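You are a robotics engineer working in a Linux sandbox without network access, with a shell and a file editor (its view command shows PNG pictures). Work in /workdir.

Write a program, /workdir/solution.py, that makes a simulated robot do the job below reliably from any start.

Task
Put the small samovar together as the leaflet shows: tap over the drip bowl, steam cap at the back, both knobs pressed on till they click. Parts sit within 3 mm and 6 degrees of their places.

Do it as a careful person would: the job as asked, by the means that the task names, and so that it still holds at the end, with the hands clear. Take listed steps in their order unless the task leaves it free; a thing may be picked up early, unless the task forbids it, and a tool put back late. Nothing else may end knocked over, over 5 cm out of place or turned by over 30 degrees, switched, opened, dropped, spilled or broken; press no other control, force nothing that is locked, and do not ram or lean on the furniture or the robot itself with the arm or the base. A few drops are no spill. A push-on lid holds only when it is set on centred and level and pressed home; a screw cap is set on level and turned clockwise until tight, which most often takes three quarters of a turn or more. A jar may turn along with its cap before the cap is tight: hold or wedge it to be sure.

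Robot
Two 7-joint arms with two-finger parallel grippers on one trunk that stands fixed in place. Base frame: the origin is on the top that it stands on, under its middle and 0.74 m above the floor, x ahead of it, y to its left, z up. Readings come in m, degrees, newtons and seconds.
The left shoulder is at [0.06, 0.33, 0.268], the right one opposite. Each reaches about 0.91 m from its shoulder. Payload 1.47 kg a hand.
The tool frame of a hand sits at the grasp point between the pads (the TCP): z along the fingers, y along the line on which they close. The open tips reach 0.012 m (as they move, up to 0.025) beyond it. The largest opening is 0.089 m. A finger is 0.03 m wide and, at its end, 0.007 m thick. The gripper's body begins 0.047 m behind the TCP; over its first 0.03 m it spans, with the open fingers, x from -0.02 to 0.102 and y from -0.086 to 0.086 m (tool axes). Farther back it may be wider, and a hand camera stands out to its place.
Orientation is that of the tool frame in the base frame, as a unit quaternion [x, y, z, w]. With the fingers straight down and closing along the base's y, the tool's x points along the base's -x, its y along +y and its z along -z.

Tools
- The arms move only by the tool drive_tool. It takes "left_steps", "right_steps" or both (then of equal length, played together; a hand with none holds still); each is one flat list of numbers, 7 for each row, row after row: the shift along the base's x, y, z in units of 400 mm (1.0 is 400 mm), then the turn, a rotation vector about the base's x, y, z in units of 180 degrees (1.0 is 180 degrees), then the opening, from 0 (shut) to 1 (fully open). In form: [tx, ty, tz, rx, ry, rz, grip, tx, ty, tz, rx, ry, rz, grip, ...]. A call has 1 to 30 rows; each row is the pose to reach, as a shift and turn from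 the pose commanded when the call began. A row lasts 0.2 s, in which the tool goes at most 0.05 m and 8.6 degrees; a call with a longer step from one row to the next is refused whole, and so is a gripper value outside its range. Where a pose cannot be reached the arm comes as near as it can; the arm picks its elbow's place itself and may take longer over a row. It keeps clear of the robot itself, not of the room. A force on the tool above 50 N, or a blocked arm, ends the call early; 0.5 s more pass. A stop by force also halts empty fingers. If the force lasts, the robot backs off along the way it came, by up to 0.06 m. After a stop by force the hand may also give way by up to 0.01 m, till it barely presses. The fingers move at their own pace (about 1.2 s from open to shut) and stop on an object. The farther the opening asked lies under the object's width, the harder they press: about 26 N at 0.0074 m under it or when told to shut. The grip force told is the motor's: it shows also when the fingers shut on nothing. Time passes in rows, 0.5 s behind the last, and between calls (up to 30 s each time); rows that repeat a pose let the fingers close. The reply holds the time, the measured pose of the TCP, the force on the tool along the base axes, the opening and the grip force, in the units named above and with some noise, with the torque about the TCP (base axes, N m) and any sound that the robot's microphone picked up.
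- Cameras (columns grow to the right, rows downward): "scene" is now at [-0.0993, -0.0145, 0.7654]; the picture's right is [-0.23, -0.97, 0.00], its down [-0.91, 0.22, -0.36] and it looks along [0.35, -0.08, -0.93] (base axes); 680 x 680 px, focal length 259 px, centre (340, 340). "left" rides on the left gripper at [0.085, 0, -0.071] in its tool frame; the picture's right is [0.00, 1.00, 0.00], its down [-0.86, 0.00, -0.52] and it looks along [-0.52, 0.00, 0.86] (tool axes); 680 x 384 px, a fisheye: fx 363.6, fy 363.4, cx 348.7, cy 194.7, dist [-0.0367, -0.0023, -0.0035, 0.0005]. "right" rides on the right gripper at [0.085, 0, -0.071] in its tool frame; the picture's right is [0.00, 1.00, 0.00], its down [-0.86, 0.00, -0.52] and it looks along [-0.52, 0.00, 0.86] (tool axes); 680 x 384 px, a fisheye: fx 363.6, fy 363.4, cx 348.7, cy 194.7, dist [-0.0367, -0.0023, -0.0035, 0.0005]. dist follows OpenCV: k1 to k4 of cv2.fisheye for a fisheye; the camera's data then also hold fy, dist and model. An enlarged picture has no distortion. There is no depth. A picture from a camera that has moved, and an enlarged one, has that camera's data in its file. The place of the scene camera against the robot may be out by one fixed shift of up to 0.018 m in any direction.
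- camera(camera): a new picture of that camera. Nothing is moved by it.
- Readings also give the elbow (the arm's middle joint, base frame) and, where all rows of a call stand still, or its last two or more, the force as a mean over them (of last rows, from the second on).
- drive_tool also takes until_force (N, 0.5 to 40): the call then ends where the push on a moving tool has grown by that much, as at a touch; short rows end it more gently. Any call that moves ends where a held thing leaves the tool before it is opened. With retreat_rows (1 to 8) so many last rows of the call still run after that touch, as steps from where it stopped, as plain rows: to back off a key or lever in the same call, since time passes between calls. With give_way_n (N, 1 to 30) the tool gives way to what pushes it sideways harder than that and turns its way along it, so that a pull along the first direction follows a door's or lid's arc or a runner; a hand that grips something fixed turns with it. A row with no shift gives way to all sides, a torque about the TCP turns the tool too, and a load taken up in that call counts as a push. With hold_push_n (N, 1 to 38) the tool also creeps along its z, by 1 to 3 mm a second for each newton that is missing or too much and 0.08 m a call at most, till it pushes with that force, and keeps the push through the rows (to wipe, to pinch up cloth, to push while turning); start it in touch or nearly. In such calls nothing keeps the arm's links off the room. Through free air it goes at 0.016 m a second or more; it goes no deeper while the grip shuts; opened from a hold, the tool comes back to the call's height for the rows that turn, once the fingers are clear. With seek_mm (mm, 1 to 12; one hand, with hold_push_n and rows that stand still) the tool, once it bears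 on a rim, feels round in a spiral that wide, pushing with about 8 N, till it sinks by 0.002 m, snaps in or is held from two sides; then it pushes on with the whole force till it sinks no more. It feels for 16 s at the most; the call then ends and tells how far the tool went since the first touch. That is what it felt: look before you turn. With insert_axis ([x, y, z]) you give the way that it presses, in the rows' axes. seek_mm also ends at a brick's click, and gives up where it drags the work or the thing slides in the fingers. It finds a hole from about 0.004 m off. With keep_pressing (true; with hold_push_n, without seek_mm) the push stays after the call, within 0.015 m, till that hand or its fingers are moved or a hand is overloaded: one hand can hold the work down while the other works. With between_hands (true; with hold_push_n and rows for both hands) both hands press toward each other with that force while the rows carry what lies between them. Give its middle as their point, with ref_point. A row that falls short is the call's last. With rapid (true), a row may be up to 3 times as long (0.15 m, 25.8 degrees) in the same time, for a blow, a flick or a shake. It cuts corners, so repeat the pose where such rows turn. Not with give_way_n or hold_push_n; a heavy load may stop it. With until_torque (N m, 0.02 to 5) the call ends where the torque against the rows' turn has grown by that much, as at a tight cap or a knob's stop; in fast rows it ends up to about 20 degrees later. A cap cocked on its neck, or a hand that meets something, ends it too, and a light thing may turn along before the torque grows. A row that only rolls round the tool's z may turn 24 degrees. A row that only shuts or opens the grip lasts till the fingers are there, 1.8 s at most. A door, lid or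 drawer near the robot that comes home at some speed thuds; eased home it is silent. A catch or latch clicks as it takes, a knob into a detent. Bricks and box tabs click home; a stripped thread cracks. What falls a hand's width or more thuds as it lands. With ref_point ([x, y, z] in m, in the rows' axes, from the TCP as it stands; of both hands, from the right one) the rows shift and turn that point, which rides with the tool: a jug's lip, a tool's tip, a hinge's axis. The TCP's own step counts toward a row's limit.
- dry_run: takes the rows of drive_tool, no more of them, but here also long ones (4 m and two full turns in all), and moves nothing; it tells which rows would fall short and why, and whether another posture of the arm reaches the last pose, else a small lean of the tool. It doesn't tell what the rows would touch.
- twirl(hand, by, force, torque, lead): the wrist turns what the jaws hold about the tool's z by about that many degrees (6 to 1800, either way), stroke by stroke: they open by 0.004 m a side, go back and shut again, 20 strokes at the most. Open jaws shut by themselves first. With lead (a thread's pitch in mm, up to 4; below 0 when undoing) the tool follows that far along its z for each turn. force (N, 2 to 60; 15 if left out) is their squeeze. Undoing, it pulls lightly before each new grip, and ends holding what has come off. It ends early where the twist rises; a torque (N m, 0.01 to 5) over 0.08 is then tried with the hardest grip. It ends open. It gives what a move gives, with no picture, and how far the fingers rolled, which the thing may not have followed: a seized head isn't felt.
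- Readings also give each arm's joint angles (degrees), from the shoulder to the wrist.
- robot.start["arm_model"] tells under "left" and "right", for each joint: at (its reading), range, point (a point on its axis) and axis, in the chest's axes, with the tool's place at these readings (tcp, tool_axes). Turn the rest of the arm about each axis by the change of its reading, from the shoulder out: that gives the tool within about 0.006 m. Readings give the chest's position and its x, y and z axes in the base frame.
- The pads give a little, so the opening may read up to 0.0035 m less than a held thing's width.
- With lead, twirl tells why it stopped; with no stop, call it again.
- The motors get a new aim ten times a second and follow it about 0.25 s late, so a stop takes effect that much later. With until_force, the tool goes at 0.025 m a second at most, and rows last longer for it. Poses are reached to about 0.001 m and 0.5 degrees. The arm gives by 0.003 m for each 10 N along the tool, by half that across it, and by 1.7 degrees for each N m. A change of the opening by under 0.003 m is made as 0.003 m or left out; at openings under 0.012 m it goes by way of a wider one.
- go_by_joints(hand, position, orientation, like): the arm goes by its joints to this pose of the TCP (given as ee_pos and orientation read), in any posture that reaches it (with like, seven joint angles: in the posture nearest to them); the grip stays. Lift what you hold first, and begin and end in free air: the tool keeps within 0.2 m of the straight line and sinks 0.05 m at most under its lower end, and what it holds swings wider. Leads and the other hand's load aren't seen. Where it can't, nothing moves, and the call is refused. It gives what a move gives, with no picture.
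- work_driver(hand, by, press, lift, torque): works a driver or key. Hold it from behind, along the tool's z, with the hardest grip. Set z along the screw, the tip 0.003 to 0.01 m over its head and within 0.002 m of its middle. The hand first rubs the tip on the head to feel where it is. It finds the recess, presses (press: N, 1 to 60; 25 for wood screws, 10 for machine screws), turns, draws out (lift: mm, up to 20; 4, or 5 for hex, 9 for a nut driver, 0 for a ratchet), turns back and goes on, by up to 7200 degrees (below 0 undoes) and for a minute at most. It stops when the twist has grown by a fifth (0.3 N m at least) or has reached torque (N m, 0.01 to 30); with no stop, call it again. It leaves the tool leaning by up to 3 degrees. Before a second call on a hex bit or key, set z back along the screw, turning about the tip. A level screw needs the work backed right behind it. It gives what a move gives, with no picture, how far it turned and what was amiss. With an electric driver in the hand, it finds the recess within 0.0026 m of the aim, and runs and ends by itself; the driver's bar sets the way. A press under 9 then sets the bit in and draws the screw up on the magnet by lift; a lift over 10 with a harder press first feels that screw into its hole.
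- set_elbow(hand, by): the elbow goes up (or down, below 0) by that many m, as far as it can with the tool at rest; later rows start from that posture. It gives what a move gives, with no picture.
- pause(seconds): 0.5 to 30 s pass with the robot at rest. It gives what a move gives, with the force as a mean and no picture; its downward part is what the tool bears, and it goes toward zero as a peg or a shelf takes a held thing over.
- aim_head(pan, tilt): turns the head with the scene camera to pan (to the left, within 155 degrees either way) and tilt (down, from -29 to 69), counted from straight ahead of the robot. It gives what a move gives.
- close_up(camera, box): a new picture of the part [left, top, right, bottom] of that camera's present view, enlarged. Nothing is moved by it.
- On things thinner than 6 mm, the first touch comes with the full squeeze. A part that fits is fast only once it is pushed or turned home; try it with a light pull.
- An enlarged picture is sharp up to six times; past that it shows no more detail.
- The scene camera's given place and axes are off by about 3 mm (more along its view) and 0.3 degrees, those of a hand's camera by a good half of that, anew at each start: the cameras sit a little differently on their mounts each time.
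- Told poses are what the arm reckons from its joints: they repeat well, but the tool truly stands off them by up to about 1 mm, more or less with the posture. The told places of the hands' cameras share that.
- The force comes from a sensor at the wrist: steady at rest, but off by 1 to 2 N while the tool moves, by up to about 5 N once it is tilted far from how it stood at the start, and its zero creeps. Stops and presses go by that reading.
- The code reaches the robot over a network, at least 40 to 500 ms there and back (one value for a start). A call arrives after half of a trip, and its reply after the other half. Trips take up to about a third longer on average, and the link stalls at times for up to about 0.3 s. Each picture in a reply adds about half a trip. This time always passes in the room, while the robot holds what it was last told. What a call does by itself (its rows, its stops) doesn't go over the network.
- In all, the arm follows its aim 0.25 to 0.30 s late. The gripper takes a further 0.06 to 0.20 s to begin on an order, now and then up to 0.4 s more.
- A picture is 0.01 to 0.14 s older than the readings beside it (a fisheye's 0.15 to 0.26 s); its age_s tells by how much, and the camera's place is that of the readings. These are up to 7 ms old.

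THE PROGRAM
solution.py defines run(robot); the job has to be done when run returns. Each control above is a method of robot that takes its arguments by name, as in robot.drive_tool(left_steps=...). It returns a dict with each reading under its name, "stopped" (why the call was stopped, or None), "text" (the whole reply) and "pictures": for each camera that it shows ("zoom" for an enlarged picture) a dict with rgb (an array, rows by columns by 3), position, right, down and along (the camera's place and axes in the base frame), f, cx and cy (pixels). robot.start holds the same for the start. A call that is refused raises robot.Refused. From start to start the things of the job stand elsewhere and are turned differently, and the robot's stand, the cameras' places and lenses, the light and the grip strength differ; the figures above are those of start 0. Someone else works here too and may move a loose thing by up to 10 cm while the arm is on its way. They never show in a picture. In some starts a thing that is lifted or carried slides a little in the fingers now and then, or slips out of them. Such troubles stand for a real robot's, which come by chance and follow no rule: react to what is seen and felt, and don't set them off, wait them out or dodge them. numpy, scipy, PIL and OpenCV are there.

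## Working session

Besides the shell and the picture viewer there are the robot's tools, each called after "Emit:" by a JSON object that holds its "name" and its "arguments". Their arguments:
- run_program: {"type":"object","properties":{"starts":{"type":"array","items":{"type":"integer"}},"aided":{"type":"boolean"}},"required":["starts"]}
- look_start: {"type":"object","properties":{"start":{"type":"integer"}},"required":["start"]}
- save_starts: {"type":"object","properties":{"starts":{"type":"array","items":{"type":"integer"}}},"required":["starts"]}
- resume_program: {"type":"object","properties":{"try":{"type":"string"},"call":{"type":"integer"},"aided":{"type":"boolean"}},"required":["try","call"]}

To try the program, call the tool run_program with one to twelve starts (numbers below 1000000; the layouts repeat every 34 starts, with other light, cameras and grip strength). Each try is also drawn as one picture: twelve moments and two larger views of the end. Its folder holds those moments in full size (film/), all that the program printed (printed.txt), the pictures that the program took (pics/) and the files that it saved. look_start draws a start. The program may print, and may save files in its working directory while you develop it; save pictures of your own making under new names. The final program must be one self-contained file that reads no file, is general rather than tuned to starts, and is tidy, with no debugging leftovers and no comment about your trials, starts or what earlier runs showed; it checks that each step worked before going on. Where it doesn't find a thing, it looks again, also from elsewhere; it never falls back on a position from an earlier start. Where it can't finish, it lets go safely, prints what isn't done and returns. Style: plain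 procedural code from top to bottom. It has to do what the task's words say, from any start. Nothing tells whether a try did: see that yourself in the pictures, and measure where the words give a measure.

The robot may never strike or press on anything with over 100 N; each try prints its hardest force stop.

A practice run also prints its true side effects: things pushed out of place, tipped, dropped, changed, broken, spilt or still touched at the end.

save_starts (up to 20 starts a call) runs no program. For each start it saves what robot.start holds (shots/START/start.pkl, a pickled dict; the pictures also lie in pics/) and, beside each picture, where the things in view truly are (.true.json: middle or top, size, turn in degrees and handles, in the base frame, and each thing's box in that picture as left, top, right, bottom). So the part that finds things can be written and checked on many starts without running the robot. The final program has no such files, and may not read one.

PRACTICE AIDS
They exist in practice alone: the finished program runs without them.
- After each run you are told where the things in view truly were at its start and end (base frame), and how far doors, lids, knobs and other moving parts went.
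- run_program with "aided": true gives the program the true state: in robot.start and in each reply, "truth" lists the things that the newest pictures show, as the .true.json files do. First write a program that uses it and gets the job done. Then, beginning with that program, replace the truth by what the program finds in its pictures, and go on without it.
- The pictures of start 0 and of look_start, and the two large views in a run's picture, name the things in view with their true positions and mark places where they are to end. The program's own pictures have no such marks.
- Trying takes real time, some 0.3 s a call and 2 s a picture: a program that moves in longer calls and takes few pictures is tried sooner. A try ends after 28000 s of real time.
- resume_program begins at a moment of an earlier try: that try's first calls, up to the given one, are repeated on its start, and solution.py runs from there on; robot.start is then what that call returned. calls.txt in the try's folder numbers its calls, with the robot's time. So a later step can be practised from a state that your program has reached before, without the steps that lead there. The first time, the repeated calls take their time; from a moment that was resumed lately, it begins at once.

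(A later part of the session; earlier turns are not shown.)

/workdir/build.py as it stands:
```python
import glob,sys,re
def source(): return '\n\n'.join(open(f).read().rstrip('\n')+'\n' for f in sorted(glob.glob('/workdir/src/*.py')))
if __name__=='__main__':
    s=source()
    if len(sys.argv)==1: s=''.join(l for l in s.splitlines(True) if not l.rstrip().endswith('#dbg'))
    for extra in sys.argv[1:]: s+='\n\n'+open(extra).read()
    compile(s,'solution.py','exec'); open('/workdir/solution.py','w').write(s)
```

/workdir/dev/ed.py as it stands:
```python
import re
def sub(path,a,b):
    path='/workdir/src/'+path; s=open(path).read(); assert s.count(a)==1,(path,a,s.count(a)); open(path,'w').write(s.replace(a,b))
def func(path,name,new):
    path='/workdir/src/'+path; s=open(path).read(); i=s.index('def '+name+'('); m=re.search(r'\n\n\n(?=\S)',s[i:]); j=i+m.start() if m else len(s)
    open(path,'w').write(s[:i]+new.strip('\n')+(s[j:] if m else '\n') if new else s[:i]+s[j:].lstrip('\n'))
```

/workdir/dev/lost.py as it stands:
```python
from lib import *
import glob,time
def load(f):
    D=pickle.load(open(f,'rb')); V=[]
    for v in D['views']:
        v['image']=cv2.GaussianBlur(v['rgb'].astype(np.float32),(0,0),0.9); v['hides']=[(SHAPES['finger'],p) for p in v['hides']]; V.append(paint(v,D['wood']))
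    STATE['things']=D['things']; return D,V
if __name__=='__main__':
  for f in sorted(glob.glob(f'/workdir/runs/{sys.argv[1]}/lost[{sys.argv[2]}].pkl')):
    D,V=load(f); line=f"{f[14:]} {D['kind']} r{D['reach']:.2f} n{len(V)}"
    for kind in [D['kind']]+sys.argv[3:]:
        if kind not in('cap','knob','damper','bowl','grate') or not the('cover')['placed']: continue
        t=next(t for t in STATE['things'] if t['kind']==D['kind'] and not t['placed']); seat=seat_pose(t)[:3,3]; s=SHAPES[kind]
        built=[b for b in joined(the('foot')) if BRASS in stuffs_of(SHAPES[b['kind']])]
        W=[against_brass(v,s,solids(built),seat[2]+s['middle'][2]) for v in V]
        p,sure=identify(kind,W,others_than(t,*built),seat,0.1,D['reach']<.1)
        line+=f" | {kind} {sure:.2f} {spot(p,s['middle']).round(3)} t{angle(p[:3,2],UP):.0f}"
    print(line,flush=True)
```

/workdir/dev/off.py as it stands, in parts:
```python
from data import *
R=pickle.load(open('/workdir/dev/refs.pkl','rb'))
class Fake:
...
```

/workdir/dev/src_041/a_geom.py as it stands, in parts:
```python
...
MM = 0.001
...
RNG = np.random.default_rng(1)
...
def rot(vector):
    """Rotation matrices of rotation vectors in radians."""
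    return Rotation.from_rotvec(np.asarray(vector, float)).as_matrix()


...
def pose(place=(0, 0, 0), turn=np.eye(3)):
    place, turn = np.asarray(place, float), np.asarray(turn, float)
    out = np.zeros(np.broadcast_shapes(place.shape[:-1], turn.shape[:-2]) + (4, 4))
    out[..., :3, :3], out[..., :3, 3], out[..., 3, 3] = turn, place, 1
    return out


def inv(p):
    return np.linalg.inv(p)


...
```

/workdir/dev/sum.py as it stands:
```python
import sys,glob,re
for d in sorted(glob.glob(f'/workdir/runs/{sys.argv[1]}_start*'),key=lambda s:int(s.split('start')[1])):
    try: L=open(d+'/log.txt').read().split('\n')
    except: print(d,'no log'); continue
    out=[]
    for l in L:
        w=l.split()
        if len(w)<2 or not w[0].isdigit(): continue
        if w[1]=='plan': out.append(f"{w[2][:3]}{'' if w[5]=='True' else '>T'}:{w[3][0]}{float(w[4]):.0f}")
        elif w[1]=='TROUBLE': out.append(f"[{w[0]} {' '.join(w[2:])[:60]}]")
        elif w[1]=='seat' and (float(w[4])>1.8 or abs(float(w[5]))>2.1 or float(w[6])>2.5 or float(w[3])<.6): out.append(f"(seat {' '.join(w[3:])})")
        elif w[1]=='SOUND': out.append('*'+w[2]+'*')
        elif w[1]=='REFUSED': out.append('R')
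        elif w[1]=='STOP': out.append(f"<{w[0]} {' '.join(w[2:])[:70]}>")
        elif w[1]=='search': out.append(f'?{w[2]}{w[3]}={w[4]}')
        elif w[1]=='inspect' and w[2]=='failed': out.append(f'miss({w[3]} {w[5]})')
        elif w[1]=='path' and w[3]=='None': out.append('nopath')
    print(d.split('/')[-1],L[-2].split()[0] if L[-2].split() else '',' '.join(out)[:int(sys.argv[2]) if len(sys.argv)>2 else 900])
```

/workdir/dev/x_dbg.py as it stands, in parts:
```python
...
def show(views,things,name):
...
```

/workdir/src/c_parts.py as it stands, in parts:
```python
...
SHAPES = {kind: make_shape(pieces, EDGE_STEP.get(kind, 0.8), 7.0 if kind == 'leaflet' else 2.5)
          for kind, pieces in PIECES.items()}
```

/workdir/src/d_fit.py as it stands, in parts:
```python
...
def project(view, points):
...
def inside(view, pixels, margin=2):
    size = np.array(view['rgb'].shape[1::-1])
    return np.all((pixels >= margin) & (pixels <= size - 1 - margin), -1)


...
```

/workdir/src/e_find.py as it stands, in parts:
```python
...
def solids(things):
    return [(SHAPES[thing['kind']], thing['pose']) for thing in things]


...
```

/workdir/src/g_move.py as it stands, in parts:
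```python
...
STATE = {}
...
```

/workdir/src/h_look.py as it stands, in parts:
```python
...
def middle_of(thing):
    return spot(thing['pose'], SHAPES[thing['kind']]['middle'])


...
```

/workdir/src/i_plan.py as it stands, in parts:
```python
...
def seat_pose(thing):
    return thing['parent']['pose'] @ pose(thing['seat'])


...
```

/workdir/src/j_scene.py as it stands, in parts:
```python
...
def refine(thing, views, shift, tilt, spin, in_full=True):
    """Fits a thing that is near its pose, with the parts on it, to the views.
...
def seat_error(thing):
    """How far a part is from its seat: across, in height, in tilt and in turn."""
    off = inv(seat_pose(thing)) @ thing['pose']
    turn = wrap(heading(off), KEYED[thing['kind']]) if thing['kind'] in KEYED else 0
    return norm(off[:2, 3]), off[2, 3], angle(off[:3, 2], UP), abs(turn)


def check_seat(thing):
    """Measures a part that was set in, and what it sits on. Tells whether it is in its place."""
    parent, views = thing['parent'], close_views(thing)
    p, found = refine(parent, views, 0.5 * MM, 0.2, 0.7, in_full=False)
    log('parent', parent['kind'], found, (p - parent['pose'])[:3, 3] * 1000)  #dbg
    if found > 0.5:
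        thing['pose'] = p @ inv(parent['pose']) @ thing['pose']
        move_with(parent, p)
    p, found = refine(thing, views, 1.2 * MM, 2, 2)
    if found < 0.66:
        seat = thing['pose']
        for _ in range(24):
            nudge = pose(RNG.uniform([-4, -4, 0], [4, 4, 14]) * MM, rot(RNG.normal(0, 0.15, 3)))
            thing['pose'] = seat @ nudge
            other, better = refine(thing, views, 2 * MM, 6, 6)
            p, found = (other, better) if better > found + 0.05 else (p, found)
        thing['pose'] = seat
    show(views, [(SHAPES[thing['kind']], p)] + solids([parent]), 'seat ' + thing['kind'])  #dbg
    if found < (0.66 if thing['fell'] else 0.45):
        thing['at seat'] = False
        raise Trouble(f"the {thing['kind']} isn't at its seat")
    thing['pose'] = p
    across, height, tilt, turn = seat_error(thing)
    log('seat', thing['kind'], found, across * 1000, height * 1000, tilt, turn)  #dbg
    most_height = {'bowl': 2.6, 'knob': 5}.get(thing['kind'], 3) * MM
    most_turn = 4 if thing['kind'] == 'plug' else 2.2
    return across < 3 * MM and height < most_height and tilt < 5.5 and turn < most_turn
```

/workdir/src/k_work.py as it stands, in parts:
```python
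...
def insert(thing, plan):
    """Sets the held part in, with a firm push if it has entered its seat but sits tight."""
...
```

Emit:
{"name": "run_program", "arguments": {"starts": [7,11,12,28]}}

```text
start 7: the program ran to its end; ended at 1403 s after 1068 calls; force stops 0; side effects: none; picture: runs/045_start7/film.png
truly, at the start (base frame, m): samovar foot middle [0.427, -0.255, 0.03], turned 2.0 degrees; samovar tank middle [0.397, 0.214, 0.089], turned -136.0 degrees; drip bowl middle [0.234, 0.128, 0.024], turned -12.0 degrees; fire grate middle [0.424, 0.004, 0.026], turned -129.0 degrees; tap plug middle [0.466, -0.567, 0.036], turned -84.0 degrees; samovar cover middle [0.433, -0.481, 0.024], turned -92.0 degrees; steam cap middle [0.272, -0.635, 0.021], turned -6.0 degrees; samovar crown middle [0.241, -0.483, 0.029], turned 30.0 degrees; flue damper middle [0.219, -0.587, 0.029], turned -43.0 degrees; cover knob middle [0.276, -0.391, 0.019], turned -71.0 degrees; cover knob middle [0.356, -0.437, 0.019], turned 83.0 degrees; samovar leaflet middle [0.632, -0.238, 0.133], turned -90.0 degrees; samovar tank board middle [0.356, 0.096, 0.011], turned -88.0 degrees
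truly, at the end (base frame, m): samovar foot middle [0.427, -0.255, 0.03], turned 2.0 degrees; samovar tank middle [0.428, -0.249, 0.128], turned 2.0 degrees; drip bowl middle [0.429, -0.322, 0.022], turned -59.0 degrees; fire grate middle [0.425, -0.226, 0.053], turned -122.0 degrees; tap plug middle [0.431, -0.309, 0.109], turned 2.0 degrees; samovar cover middle [0.427, -0.225, 0.168], turned 3.0 degrees; steam cap middle [0.425, -0.182, 0.177], turned 60.0 degrees; samovar crown middle [0.427, -0.225, 0.202], turned 116.0 degrees; flue damper middle [0.399, -0.493, 0.029], turned -168.0 degrees; cover knob middle [0.47, -0.223, 0.178], turned 52.0 degrees; cover knob middle [0.384, -0.227, 0.178], turned -65.0 degrees
the grate was DROPPED
the bowl was DROPPED
the cap was DROPPED
the knob was DROPPED
the crown was DROPPED
the crown isn't at its seat
the damper was DROPPED
not done: damper

start 11: the program ran to its end; ended at 2167 s after 1419 calls; force stops 0; side effects: none; picture: runs/045_start11/film.png
truly, at the start (base frame, m): samovar foot middle [0.268, 0.117, 0.03], turned -66.0 degrees; samovar tank middle [0.445, 0.51, 0.089], turned -117.0 degrees; drip bowl middle [0.258, 0.482, 0.024], turned 169.0 degrees; fire grate middle [0.224, 0.326, 0.026], turned 142.0 degrees; tap plug middle [0.486, -0.33, 0.027], turned 60.0 degrees; samovar cover middle [0.421, -0.172, 0.024], turned 13.0 degrees; steam cap middle [0.221, -0.376, 0.009], turned 178.0 degrees; samovar crown middle [0.216, -0.136, 0.029], turned 6.0 degrees; flue damper middle [0.374, -0.322, 0.029], turned -165.0 degrees; cover knob middle [0.31, -0.167, 0.019], turned 120.0 degrees; cover knob middle [0.255, -0.268, 0.019], turned -153.0 degrees; samovar leaflet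 middle [0.608, 0.045, 0.133], turned -90.0 degrees; samovar parts board middle [0.33, -0.235, 0.015], turned -93.0 degrees; samovar tank board middle [0.352, 0.436, 0.011], turned -88.0 degrees
truly, at the end (base frame, m): samovar foot middle [0.268, 0.117, 0.03], turned -66.0 degrees; samovar tank middle [0.273, 0.118, 0.128], turned -66.0 degrees; drip bowl middle [0.207, 0.09, 0.022], turned 118.0 degrees; tap plug middle [0.219, 0.094, 0.109], turned -66.0 degrees; samovar cover middle [0.296, 0.128, 0.168], turned -66.0 degrees; samovar crown middle [0.295, 0.128, 0.202], turned 69.0 degrees; flue damper middle [0.293, 0.13, 0.223], turned -126.0 degrees; cover knob middle [0.313, 0.089, 0.178], turned -11.0 degrees; cover knob middle [0.278, 0.167, 0.178], turned -122.0 degrees
the grate was DROPPED
the bowl was DROPPED
the cap was DROPPED
the knob was DROPPED
the crown was DROPPED
the crown isn't at its seat
the damper was DROPPED
the damper isn't at its seat
the damper is nowhere to be seen
the damper is nowhere to be seen
the damper is nowhere to be seen
giving up: the damper can't be put in its place
not done: damper

start 12: the program ran to its end; ended at 1784 s after 1338 calls; force stops 0; side effects: none; picture: runs/045_start12/film.png
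truly, at the start (base frame, m): samovar foot middle [0.377, -0.225, 0.03], turned -10.0 degrees; samovar tank middle [0.384, 0.141, 0.089], turned 22.0 degrees; drip bowl middle [0.24, 0.138, 0.024], turned -172.0 degrees; fire grate middle [0.2, -0.003, 0.025], turned -135.0 degrees; tap plug middle [0.419, -0.613, 0.036], turned -86.0 degrees; samovar cover middle [0.435, -0.421, 0.024], turned -98.0 degrees; steam cap middle [0.248, -0.634, 0.021], turned -50.0 degrees; samovar crown middle [0.249, -0.512, 0.029], turned -55.0 degrees; flue damper middle [0.343, -0.521, 0.029], turned -178.0 degrees; cover knob middle [0.171, -0.383, 0.009], turned 63.0 degrees; cover knob middle [0.333, -0.465, 0.019], turned 57.0 degrees; samovar leaflet middle [0.628, -0.215, 0.133], turned -90.0 degrees; samovar tank board middle [0.349, 0.093, 0.011], turned -85.0 degrees
truly, at the end (base frame, m): samovar foot middle [0.377, -0.225, 0.03], turned -10.0 degrees; samovar tank middle [0.379, -0.22, 0.128], turned -10.0 degrees; drip bowl middle [0.365, -0.291, 0.022], turned -31.0 degrees; tap plug middle [0.369, -0.279, 0.109], turned 170.0 degrees; samovar cover middle [0.383, -0.196, 0.168], turned -9.0 degrees; steam cap middle [0.39, -0.153, 0.177], turned -44.0 degrees; samovar crown middle [0.383, -0.196, 0.202], turned 47.0 degrees; flue damper middle [0.335, -0.594, 0.029], turned -167.0 degrees; cover knob middle [0.426, -0.203, 0.178], turned -65.0 degrees; cover knob middle [0.341, -0.189, 0.178], turned 58.0 degrees
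the grate was DROPPED
the bowl may have been moved
the bowl was DROPPED
the cap was DROPPED
the knob was DROPPED
the knob isn't at its seat
the crown was DROPPED
the crown isn't at its seat
the damper was DROPPED
not done: damper

start 28: the program ran to its end; ended at 1713 s after 1295 calls; force stops 0; side effects: none; picture: runs/045_start28/film.png
truly, at the start (base frame, m): samovar foot middle [0.3, 0.11, 0.03], turned 19.0 degrees; samovar tank middle [0.458, 0.432, 0.089], turned -103.0 degrees; drip bowl middle [0.23, 0.424, 0.024], turned 57.0 degrees; fire grate middle [0.208, 0.323, 0.026], turned 129.0 degrees; tap plug middle [0.263, -0.266, 0.036], turned -76.0 degrees; samovar cover middle [0.477, -0.203, 0.024], turned -97.0 degrees; steam cap middle [0.308, -0.27, 0.021], turned 150.0 degrees; samovar crown middle [0.29, -0.365, 0.027], turned -175.0 degrees; flue damper middle [0.527, -0.304, 0.024], turned -172.0 degrees; cover knob middle [0.387, -0.223, 0.018], turned -7.0 degrees; cover knob middle [0.347, -0.249, 0.019], turned -164.0 degrees; samovar leaflet middle [0.628, 0.085, 0.133], turned -90.0 degrees; samovar parts board middle [0.36, -0.225, 0.015], turned -90.0 degrees; samovar tank board middle [0.344, 0.41, 0.011], turned -88.0 degrees
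truly, at the end (base frame, m): samovar foot middle [0.3, 0.11, 0.03], turned 19.0 degrees; samovar tank middle [0.299, 0.115, 0.128], turned 18.0 degrees; drip bowl middle [0.323, 0.046, 0.022], turned 66.0 degrees; tap plug middle [0.318, 0.058, 0.109], turned -163.0 degrees; samovar cover middle [0.292, 0.138, 0.168], turned 19.0 degrees; steam cap middle [0.278, 0.178, 0.177], turned 98.0 degrees; samovar crown middle [0.292, 0.138, 0.202], turned -64.0 degrees; flue damper middle [0.294, 0.139, 0.223], turned -155.0 degrees; cover knob middle [0.333, 0.151, 0.178], turned 114.0 degrees; cover knob middle [0.251, 0.124, 0.178], turned -50.0 degrees
the grate was DROPPED
the bowl was DROPPED
the cap was DROPPED
the knob was DROPPED
the knob isn't at its seat
the crown was DROPPED
the damper was DROPPED
the damper isn't at its seat
the damper is nowhere to be seen
the damper is nowhere to be seen
the damper is nowhere to be seen
giving up: the damper can't be put in its place
not done: damper
```

```bash
cd /workdir && python build.py; python dev/sum.py 045 1900
```

```text
045_start7 1395 gra:r0 [147 the grate was DROPPED] bow:r0 [215 the bowl was DROPPED] tan:r1 plu:r2 cov:r0 cap:r1 [550 the cap was DROPPED] kno>T:r8 kno:r0 [707 the knob was DROPPED] *snap* kno>T:r8 kno:r0 *snap* cro:r1 *thud* [964 the crown was DROPPED] [975 the crown isn't at its seat] miss(crown 0) ?crown0=0.89 cro>T:r8 cro:r0 dam:r0 [1268 the damper was DROPPED] (seat 0.65 1.27 2.41 1.14 0) [1380 quitting with the damper in hand]
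045_start11  gra:l2 [180 the grate was DROPPED] bow:l1 [254 the bowl was DROPPED] tan:l0 plu:r3 cov:r0 cap>T:r8 cap:r1 [724 the cap was DROPPED] kno>T:r7 kno:l0 [936 the knob was DROPPED] *snap* kno>T:r8 kno>T:l6 kno:l1 *snap* cro:l1 *thud* [1351 the crown was DROPPED] [1368 the crown isn't at its seat] miss(crown 0) ?crown0=0.87 cro>T:l4 cro:l1 dam:r0 [1698 the damper was DROPPED] [1713 the damper isn't at its seat] miss(damper 0) ?damper0=0.10 ?damper1=0.33 ?damper2=0.38 [1868 the damper is nowhere to be seen] miss(damper 0) ?damper0=0.13 ?damper1=0.34 ?damper2=0.36 [2015 the damper is nowhere to be seen] miss(damper 0) ?damper0=0 ?damper1=0.40 ?damper2=0.36 [2158 the damper is nowhere to be seen]
045_start12 1778 gra:r1 [154 the grate was DROPPED] bow:r0 ?bowl0=0.89 [217 the bowl may have been moved] bow:r0 [274 the bowl was DROPPED] (seat 0.94 7.25 4.00 13.13 0) (seat 0.94 7.15 3.94 13.00 0) [302 not seated] bow:r1 tan:r1 plu:r3 cov:r0 cap:r1 [667 the cap was DROPPED] kno>T:r7 kno:r0 *thud* [815 the knob was DROPPED] [825 the knob isn't at its seat] miss(knob 0.30) ?knob0=0.83 kno>T:r12 kno>T:r7 kno:r0 *snap* kno>T:r8 kno:r1 *snap* cro:r1 *thud* [1280 the crown was DROPPED] [1293 the crown isn't at its seat] miss(crown 0) ?crown0=0.75 cro>T:r14 cro>T:r4 cro:r0 dam:r0 [1662 the damper was DROPPED] [1758 quitting with the damper in hand]
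045_start28  gra:l3 [166 the grate was DROPPED] bow:l2 [227 the bowl was DROPPED] tan:l0 plu:r3 cov:r0 cap:r1 [560 the cap was DROPPED] kno>T:l6 kno:l0 *thud* [742 the knob was DROPPED] [753 the knob isn't at its seat] miss(knob 0.32) ?knob0=0.88 kno>T:l5 kno:l0 *snap* kno>T:r11 kno:r0 *snap* cro:r1 [1159 the crown was DROPPED] dam:r1 [1296 the damper was DROPPED] [1308 the damper isn't at its seat] miss(damper 0) ?damper0=0.05 ?damper1=0.44 ?damper2=0.36 [1439 the damper is nowhere to be seen] miss(damper 0) ?damper0=0.10 ?damper1=0.46 ?damper2=0.41 [1573 the damper is nowhere to be seen] miss(damper 0) ?damper0=0.06 ?damper1=0.34 ?damper2=0.40 [1706 the damper is nowhere to be seen]
```

```bash
cd /workdir; grep -c 'dbg\|FAULT' solution.py; python - <<'EOF'
import glob,cv2,numpy as np
F=[f for s in(11,28,7) for f in sorted(glob.glob(f'runs/045_start{s}/v*seat_damper.jpg'))[:2]]
I=[cv2.resize(cv2.imread(f),(330,330),interpolation=cv2.INTER_AREA) for f in F]
cv2.imwrite('/tmp/a.png',np.vstack([np.hstack(I[0::2]),np.hstack(I[1::2])]))
EOF
grep -h ' seat damper' runs/045_*/log.txt; grep -h 'parent tank' runs/045_start11/log.txt runs/045_start28/log.txt | tail -3
```

```text
0
1674 seat damper 0.90 0.79 1.04 0.37 0
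1278 seat damper 0.83 1.40 0.36 0.33 0
952 parent tank 0.63 [-1.03 -0.51 0.88]
1200 parent tank 0.67 [0.59 0.55 0.28]
1308 parent tank 0.67 [-1.78 0.33 0.28]
```

View /tmp/a.png

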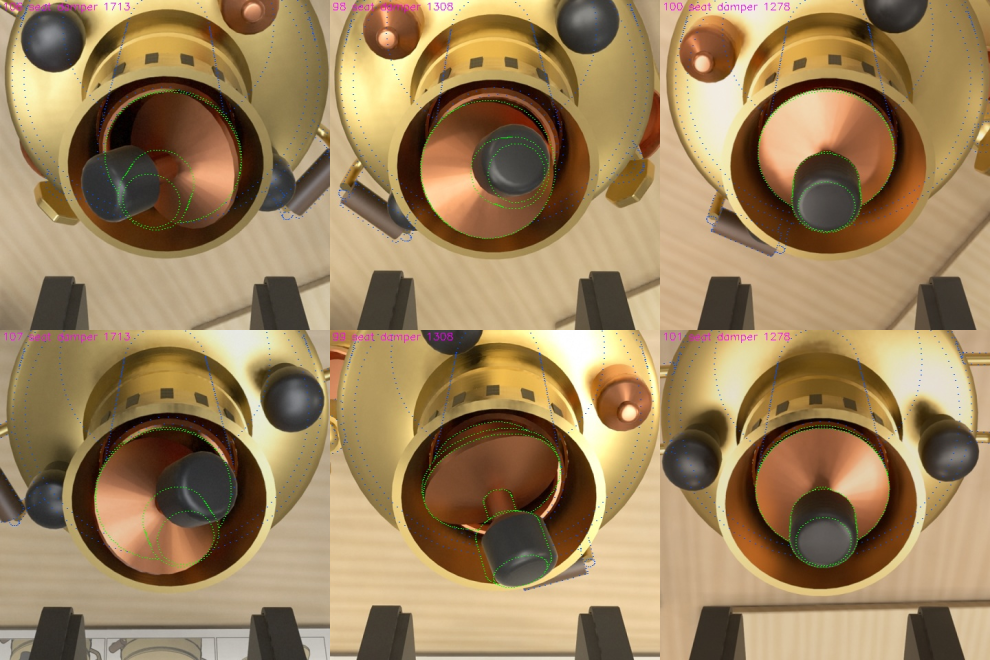

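```bash
cd /workdir && cat > /tmp/e.py <<'EOF'
import sys; sys.path.insert(0,'/workdir/dev')
from ed import *
s=open('/workdir/src/j_scene.py').read()
i=s.index("        seat = thing['pose']\n        for _ in range(24)"); j=s.index("    show(views, [(SHAPES[thing['kind']], p)] + solids([parent])")
sub('j_scene.py',s[i:j],"""        other, better = fit_cocked(thing, views)
        p, found = (other, better) if better > found + 0.05 else (p, found)
""")
sub('j_scene.py','def check_seat(thing):','''def fit_cocked(thing, views):
    """Fits a part that may sit high or cocked: from wide guesses first, then round the best one."""
    believed, middle = thing['pose'], pose(SHAPES[thing['kind']]['middle'])
    best = believed, 0
    for wide in [True] * 60 + [False] * 20:
        shift = RNG.uniform([-5, -5, 0], [5, 5, 14]) if wide else RNG.normal(0, 1.5, 3)
        nudge = pose(shift * MM, rot(RNG.normal(0, RNG.uniform(0.1, 0.45) if wide else 0.1, 3)))
        thing['pose'] = (believed if wide else best[0]) @ middle @ nudge @ inv(middle)
        best = max(best, refine(thing, views, 2 * MM, 6, 6, in_full=False), key=lambda b: b[1])
    thing['pose'] = believed
    return best


def check_seat(thing):''')
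EOF
python /tmp/e.py; cd dev; cat > ghost.py <<'EOF'
from lost import *
for f in sorted(glob.glob('/workdir/runs/04[45]_*/lost*.pkl'))[int(sys.argv[1])::2]:
    D,V=load(f)
    t=next(t for t in STATE['things'] if t['kind']==D['kind'] and not t['placed'])
    if 'seat' not in t or D['reach']>.1: continue
    seat=t['pose']=seat_pose(t)
    if not all(inside(v,project(v,middle_of(t)),40) for v in V): continue
    line=f"{f[14:]} {D['kind']}"
    for _ in range(2):
        t0=time.time(); t['pose']=seat; t['pose'],found=fit_cocked(t,V); e=seat_error(t); line+=f' | {found:.2f} across {e[0]*1e3:.0f} h {e[1]*1e3:.0f} tilt {e[2]:.0f} {time.time()-t0:.0f}s'
    print(line,flush=True)
EOF
export OMP_NUM_THREADS=1 OPENBLAS_NUM_THREADS=1; (timeout 550 python ghost.py 0 & timeout 550 python ghost.py 1; wait) | sort -k2,2 -k1,1
```

```text
044_start1/lost5.pkl cap | 0.52 across 13 h -8 tilt 32 4s | 0.37 across 10 h -0 tilt 23 5s
044_start1/lost6.pkl cap | 0.53 across 6 h -11 tilt 14 3s | 0.42 across 10 h -2 tilt 31 4s
044_start11/lost4.pkl cap | 0.54 across 9 h -2 tilt 28 4s | 0.57 across 15 h -4 tilt 37 4s
044_start30/lost4.pkl cap | 0.40 across 13 h 0 tilt 31 4s | 0.41 across 14 h 1 tilt 42 4s
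044_start2/lost6.pkl damper | 0.62 across 3 h -4 tilt 6 7s | 0.59 across 5 h -14 tilt 4 7s
```

```bash
cd /workdir && ls src dev && grep -n "fit_cocked" -r src && sed -n '/^def fit_cocked/,/^def [a-z_]*(.*seat_done/p' src/j_scene.py | head -150
```

```text
dev:
__pycache__
ba.pkl
ba.py
ba_show.py
base.py
carry.py
col.npy
col.py
data.py
dist.py
dry.py
ed.py
ends.py
flip.py
gaps.py
ghost.py
good_040.py
good_041.py
good_042.py
hv.py
kin.py
leaf.py
leaf2.py
lib.py
lost.py
off.py
off2.py
ortho.py
parts_tpl.py
plugs.py
ref.py
refs.pkl
sheet.py
src_041
sum.py
t1.py
t2.py
t3.py
t4.py
t5.py
t6.py
t7.py
t8.py
truths.pkl
vs.py
walk.py
walk2.py
walk3.py
walk4.py
walk5.py
why.py
x_dbg.py
x_drop.py
x_drop2.py
x_fault.py
x_peek.py
x_probe.py
x_small.py
x_speed.py
x_survey.py
x_views.py
x_walk.py

src:
a_geom.py
b_shapes.py
c_parts.py
d_fit.py
e_find.py
f_arm.py
g_move.py
h_look.py
i_plan.py
j_scene.py
k_work.py
src/j_scene.py:204:def fit_cocked(thing, views):
src/j_scene.py:227:        other, better = fit_cocked(thing, views)
def fit_cocked(thing, views):
    """Fits a part that may sit high or cocked: from wide guesses first, then round the best one."""
    believed, middle = thing['pose'], pose(SHAPES[thing['kind']]['middle'])
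    best = believed, 0
    for wide in [True] * 60 + [False] * 20:
        shift = RNG.uniform([-5, -5, 0], [5, 5, 14]) if wide else RNG.normal(0, 1.5, 3)
        nudge = pose(shift * MM, rot(RNG.normal(0, RNG.uniform(0.1, 0.45) if wide else 0.1, 3)))
        thing['pose'] = (believed if wide else best[0]) @ middle @ nudge @ inv(middle)
        best = max(best, refine(thing, views, 2 * MM, 6, 6, in_full=False), key=lambda b: b[1])
    thing['pose'] = believed
    return best


def check_seat(thing):
    """Measures a part that was set in, and what it sits on. Tells whether it is in its place."""
    parent, views = thing['parent'], close_views(thing)
    p, found = refine(parent, views, 0.5 * MM, 0.2, 0.7, in_full=False)
    log('parent', parent['kind'], found, (p - parent['pose'])[:3, 3] * 1000)  #dbg
    if found > 0.5:
        thing['pose'] = p @ inv(parent['pose']) @ thing['pose']
        move_with(parent, p)
    p, found = refine(thing, views, 1.2 * MM, 2, 2)
    if found < 0.66:
        other, better = fit_cocked(thing, views)
        p, found = (other, better) if better > found + 0.05 else (p, found)
    show(views, [(SHAPES[thing['kind']], p)] + solids([parent]), 'seat ' + thing['kind'])  #dbg
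    if found < (0.66 if thing['fell'] else 0.45):
        thing['at seat'] = False
        raise Trouble(f"the {thing['kind']} isn't at its seat")
    thing['pose'] = p
    across, height, tilt, turn = seat_error(thing)
    log('seat', thing['kind'], found, across * 1000, height * 1000, tilt, turn)  #dbg
    most_height = {'bowl': 2.6, 'knob': 5}.get(thing['kind'], 3) * MM
    most_turn = 4 if thing['kind'] == 'plug' else 2.2
    return across < 3 * MM and height < most_height and tilt < 5.5 and turn < most_turn
```

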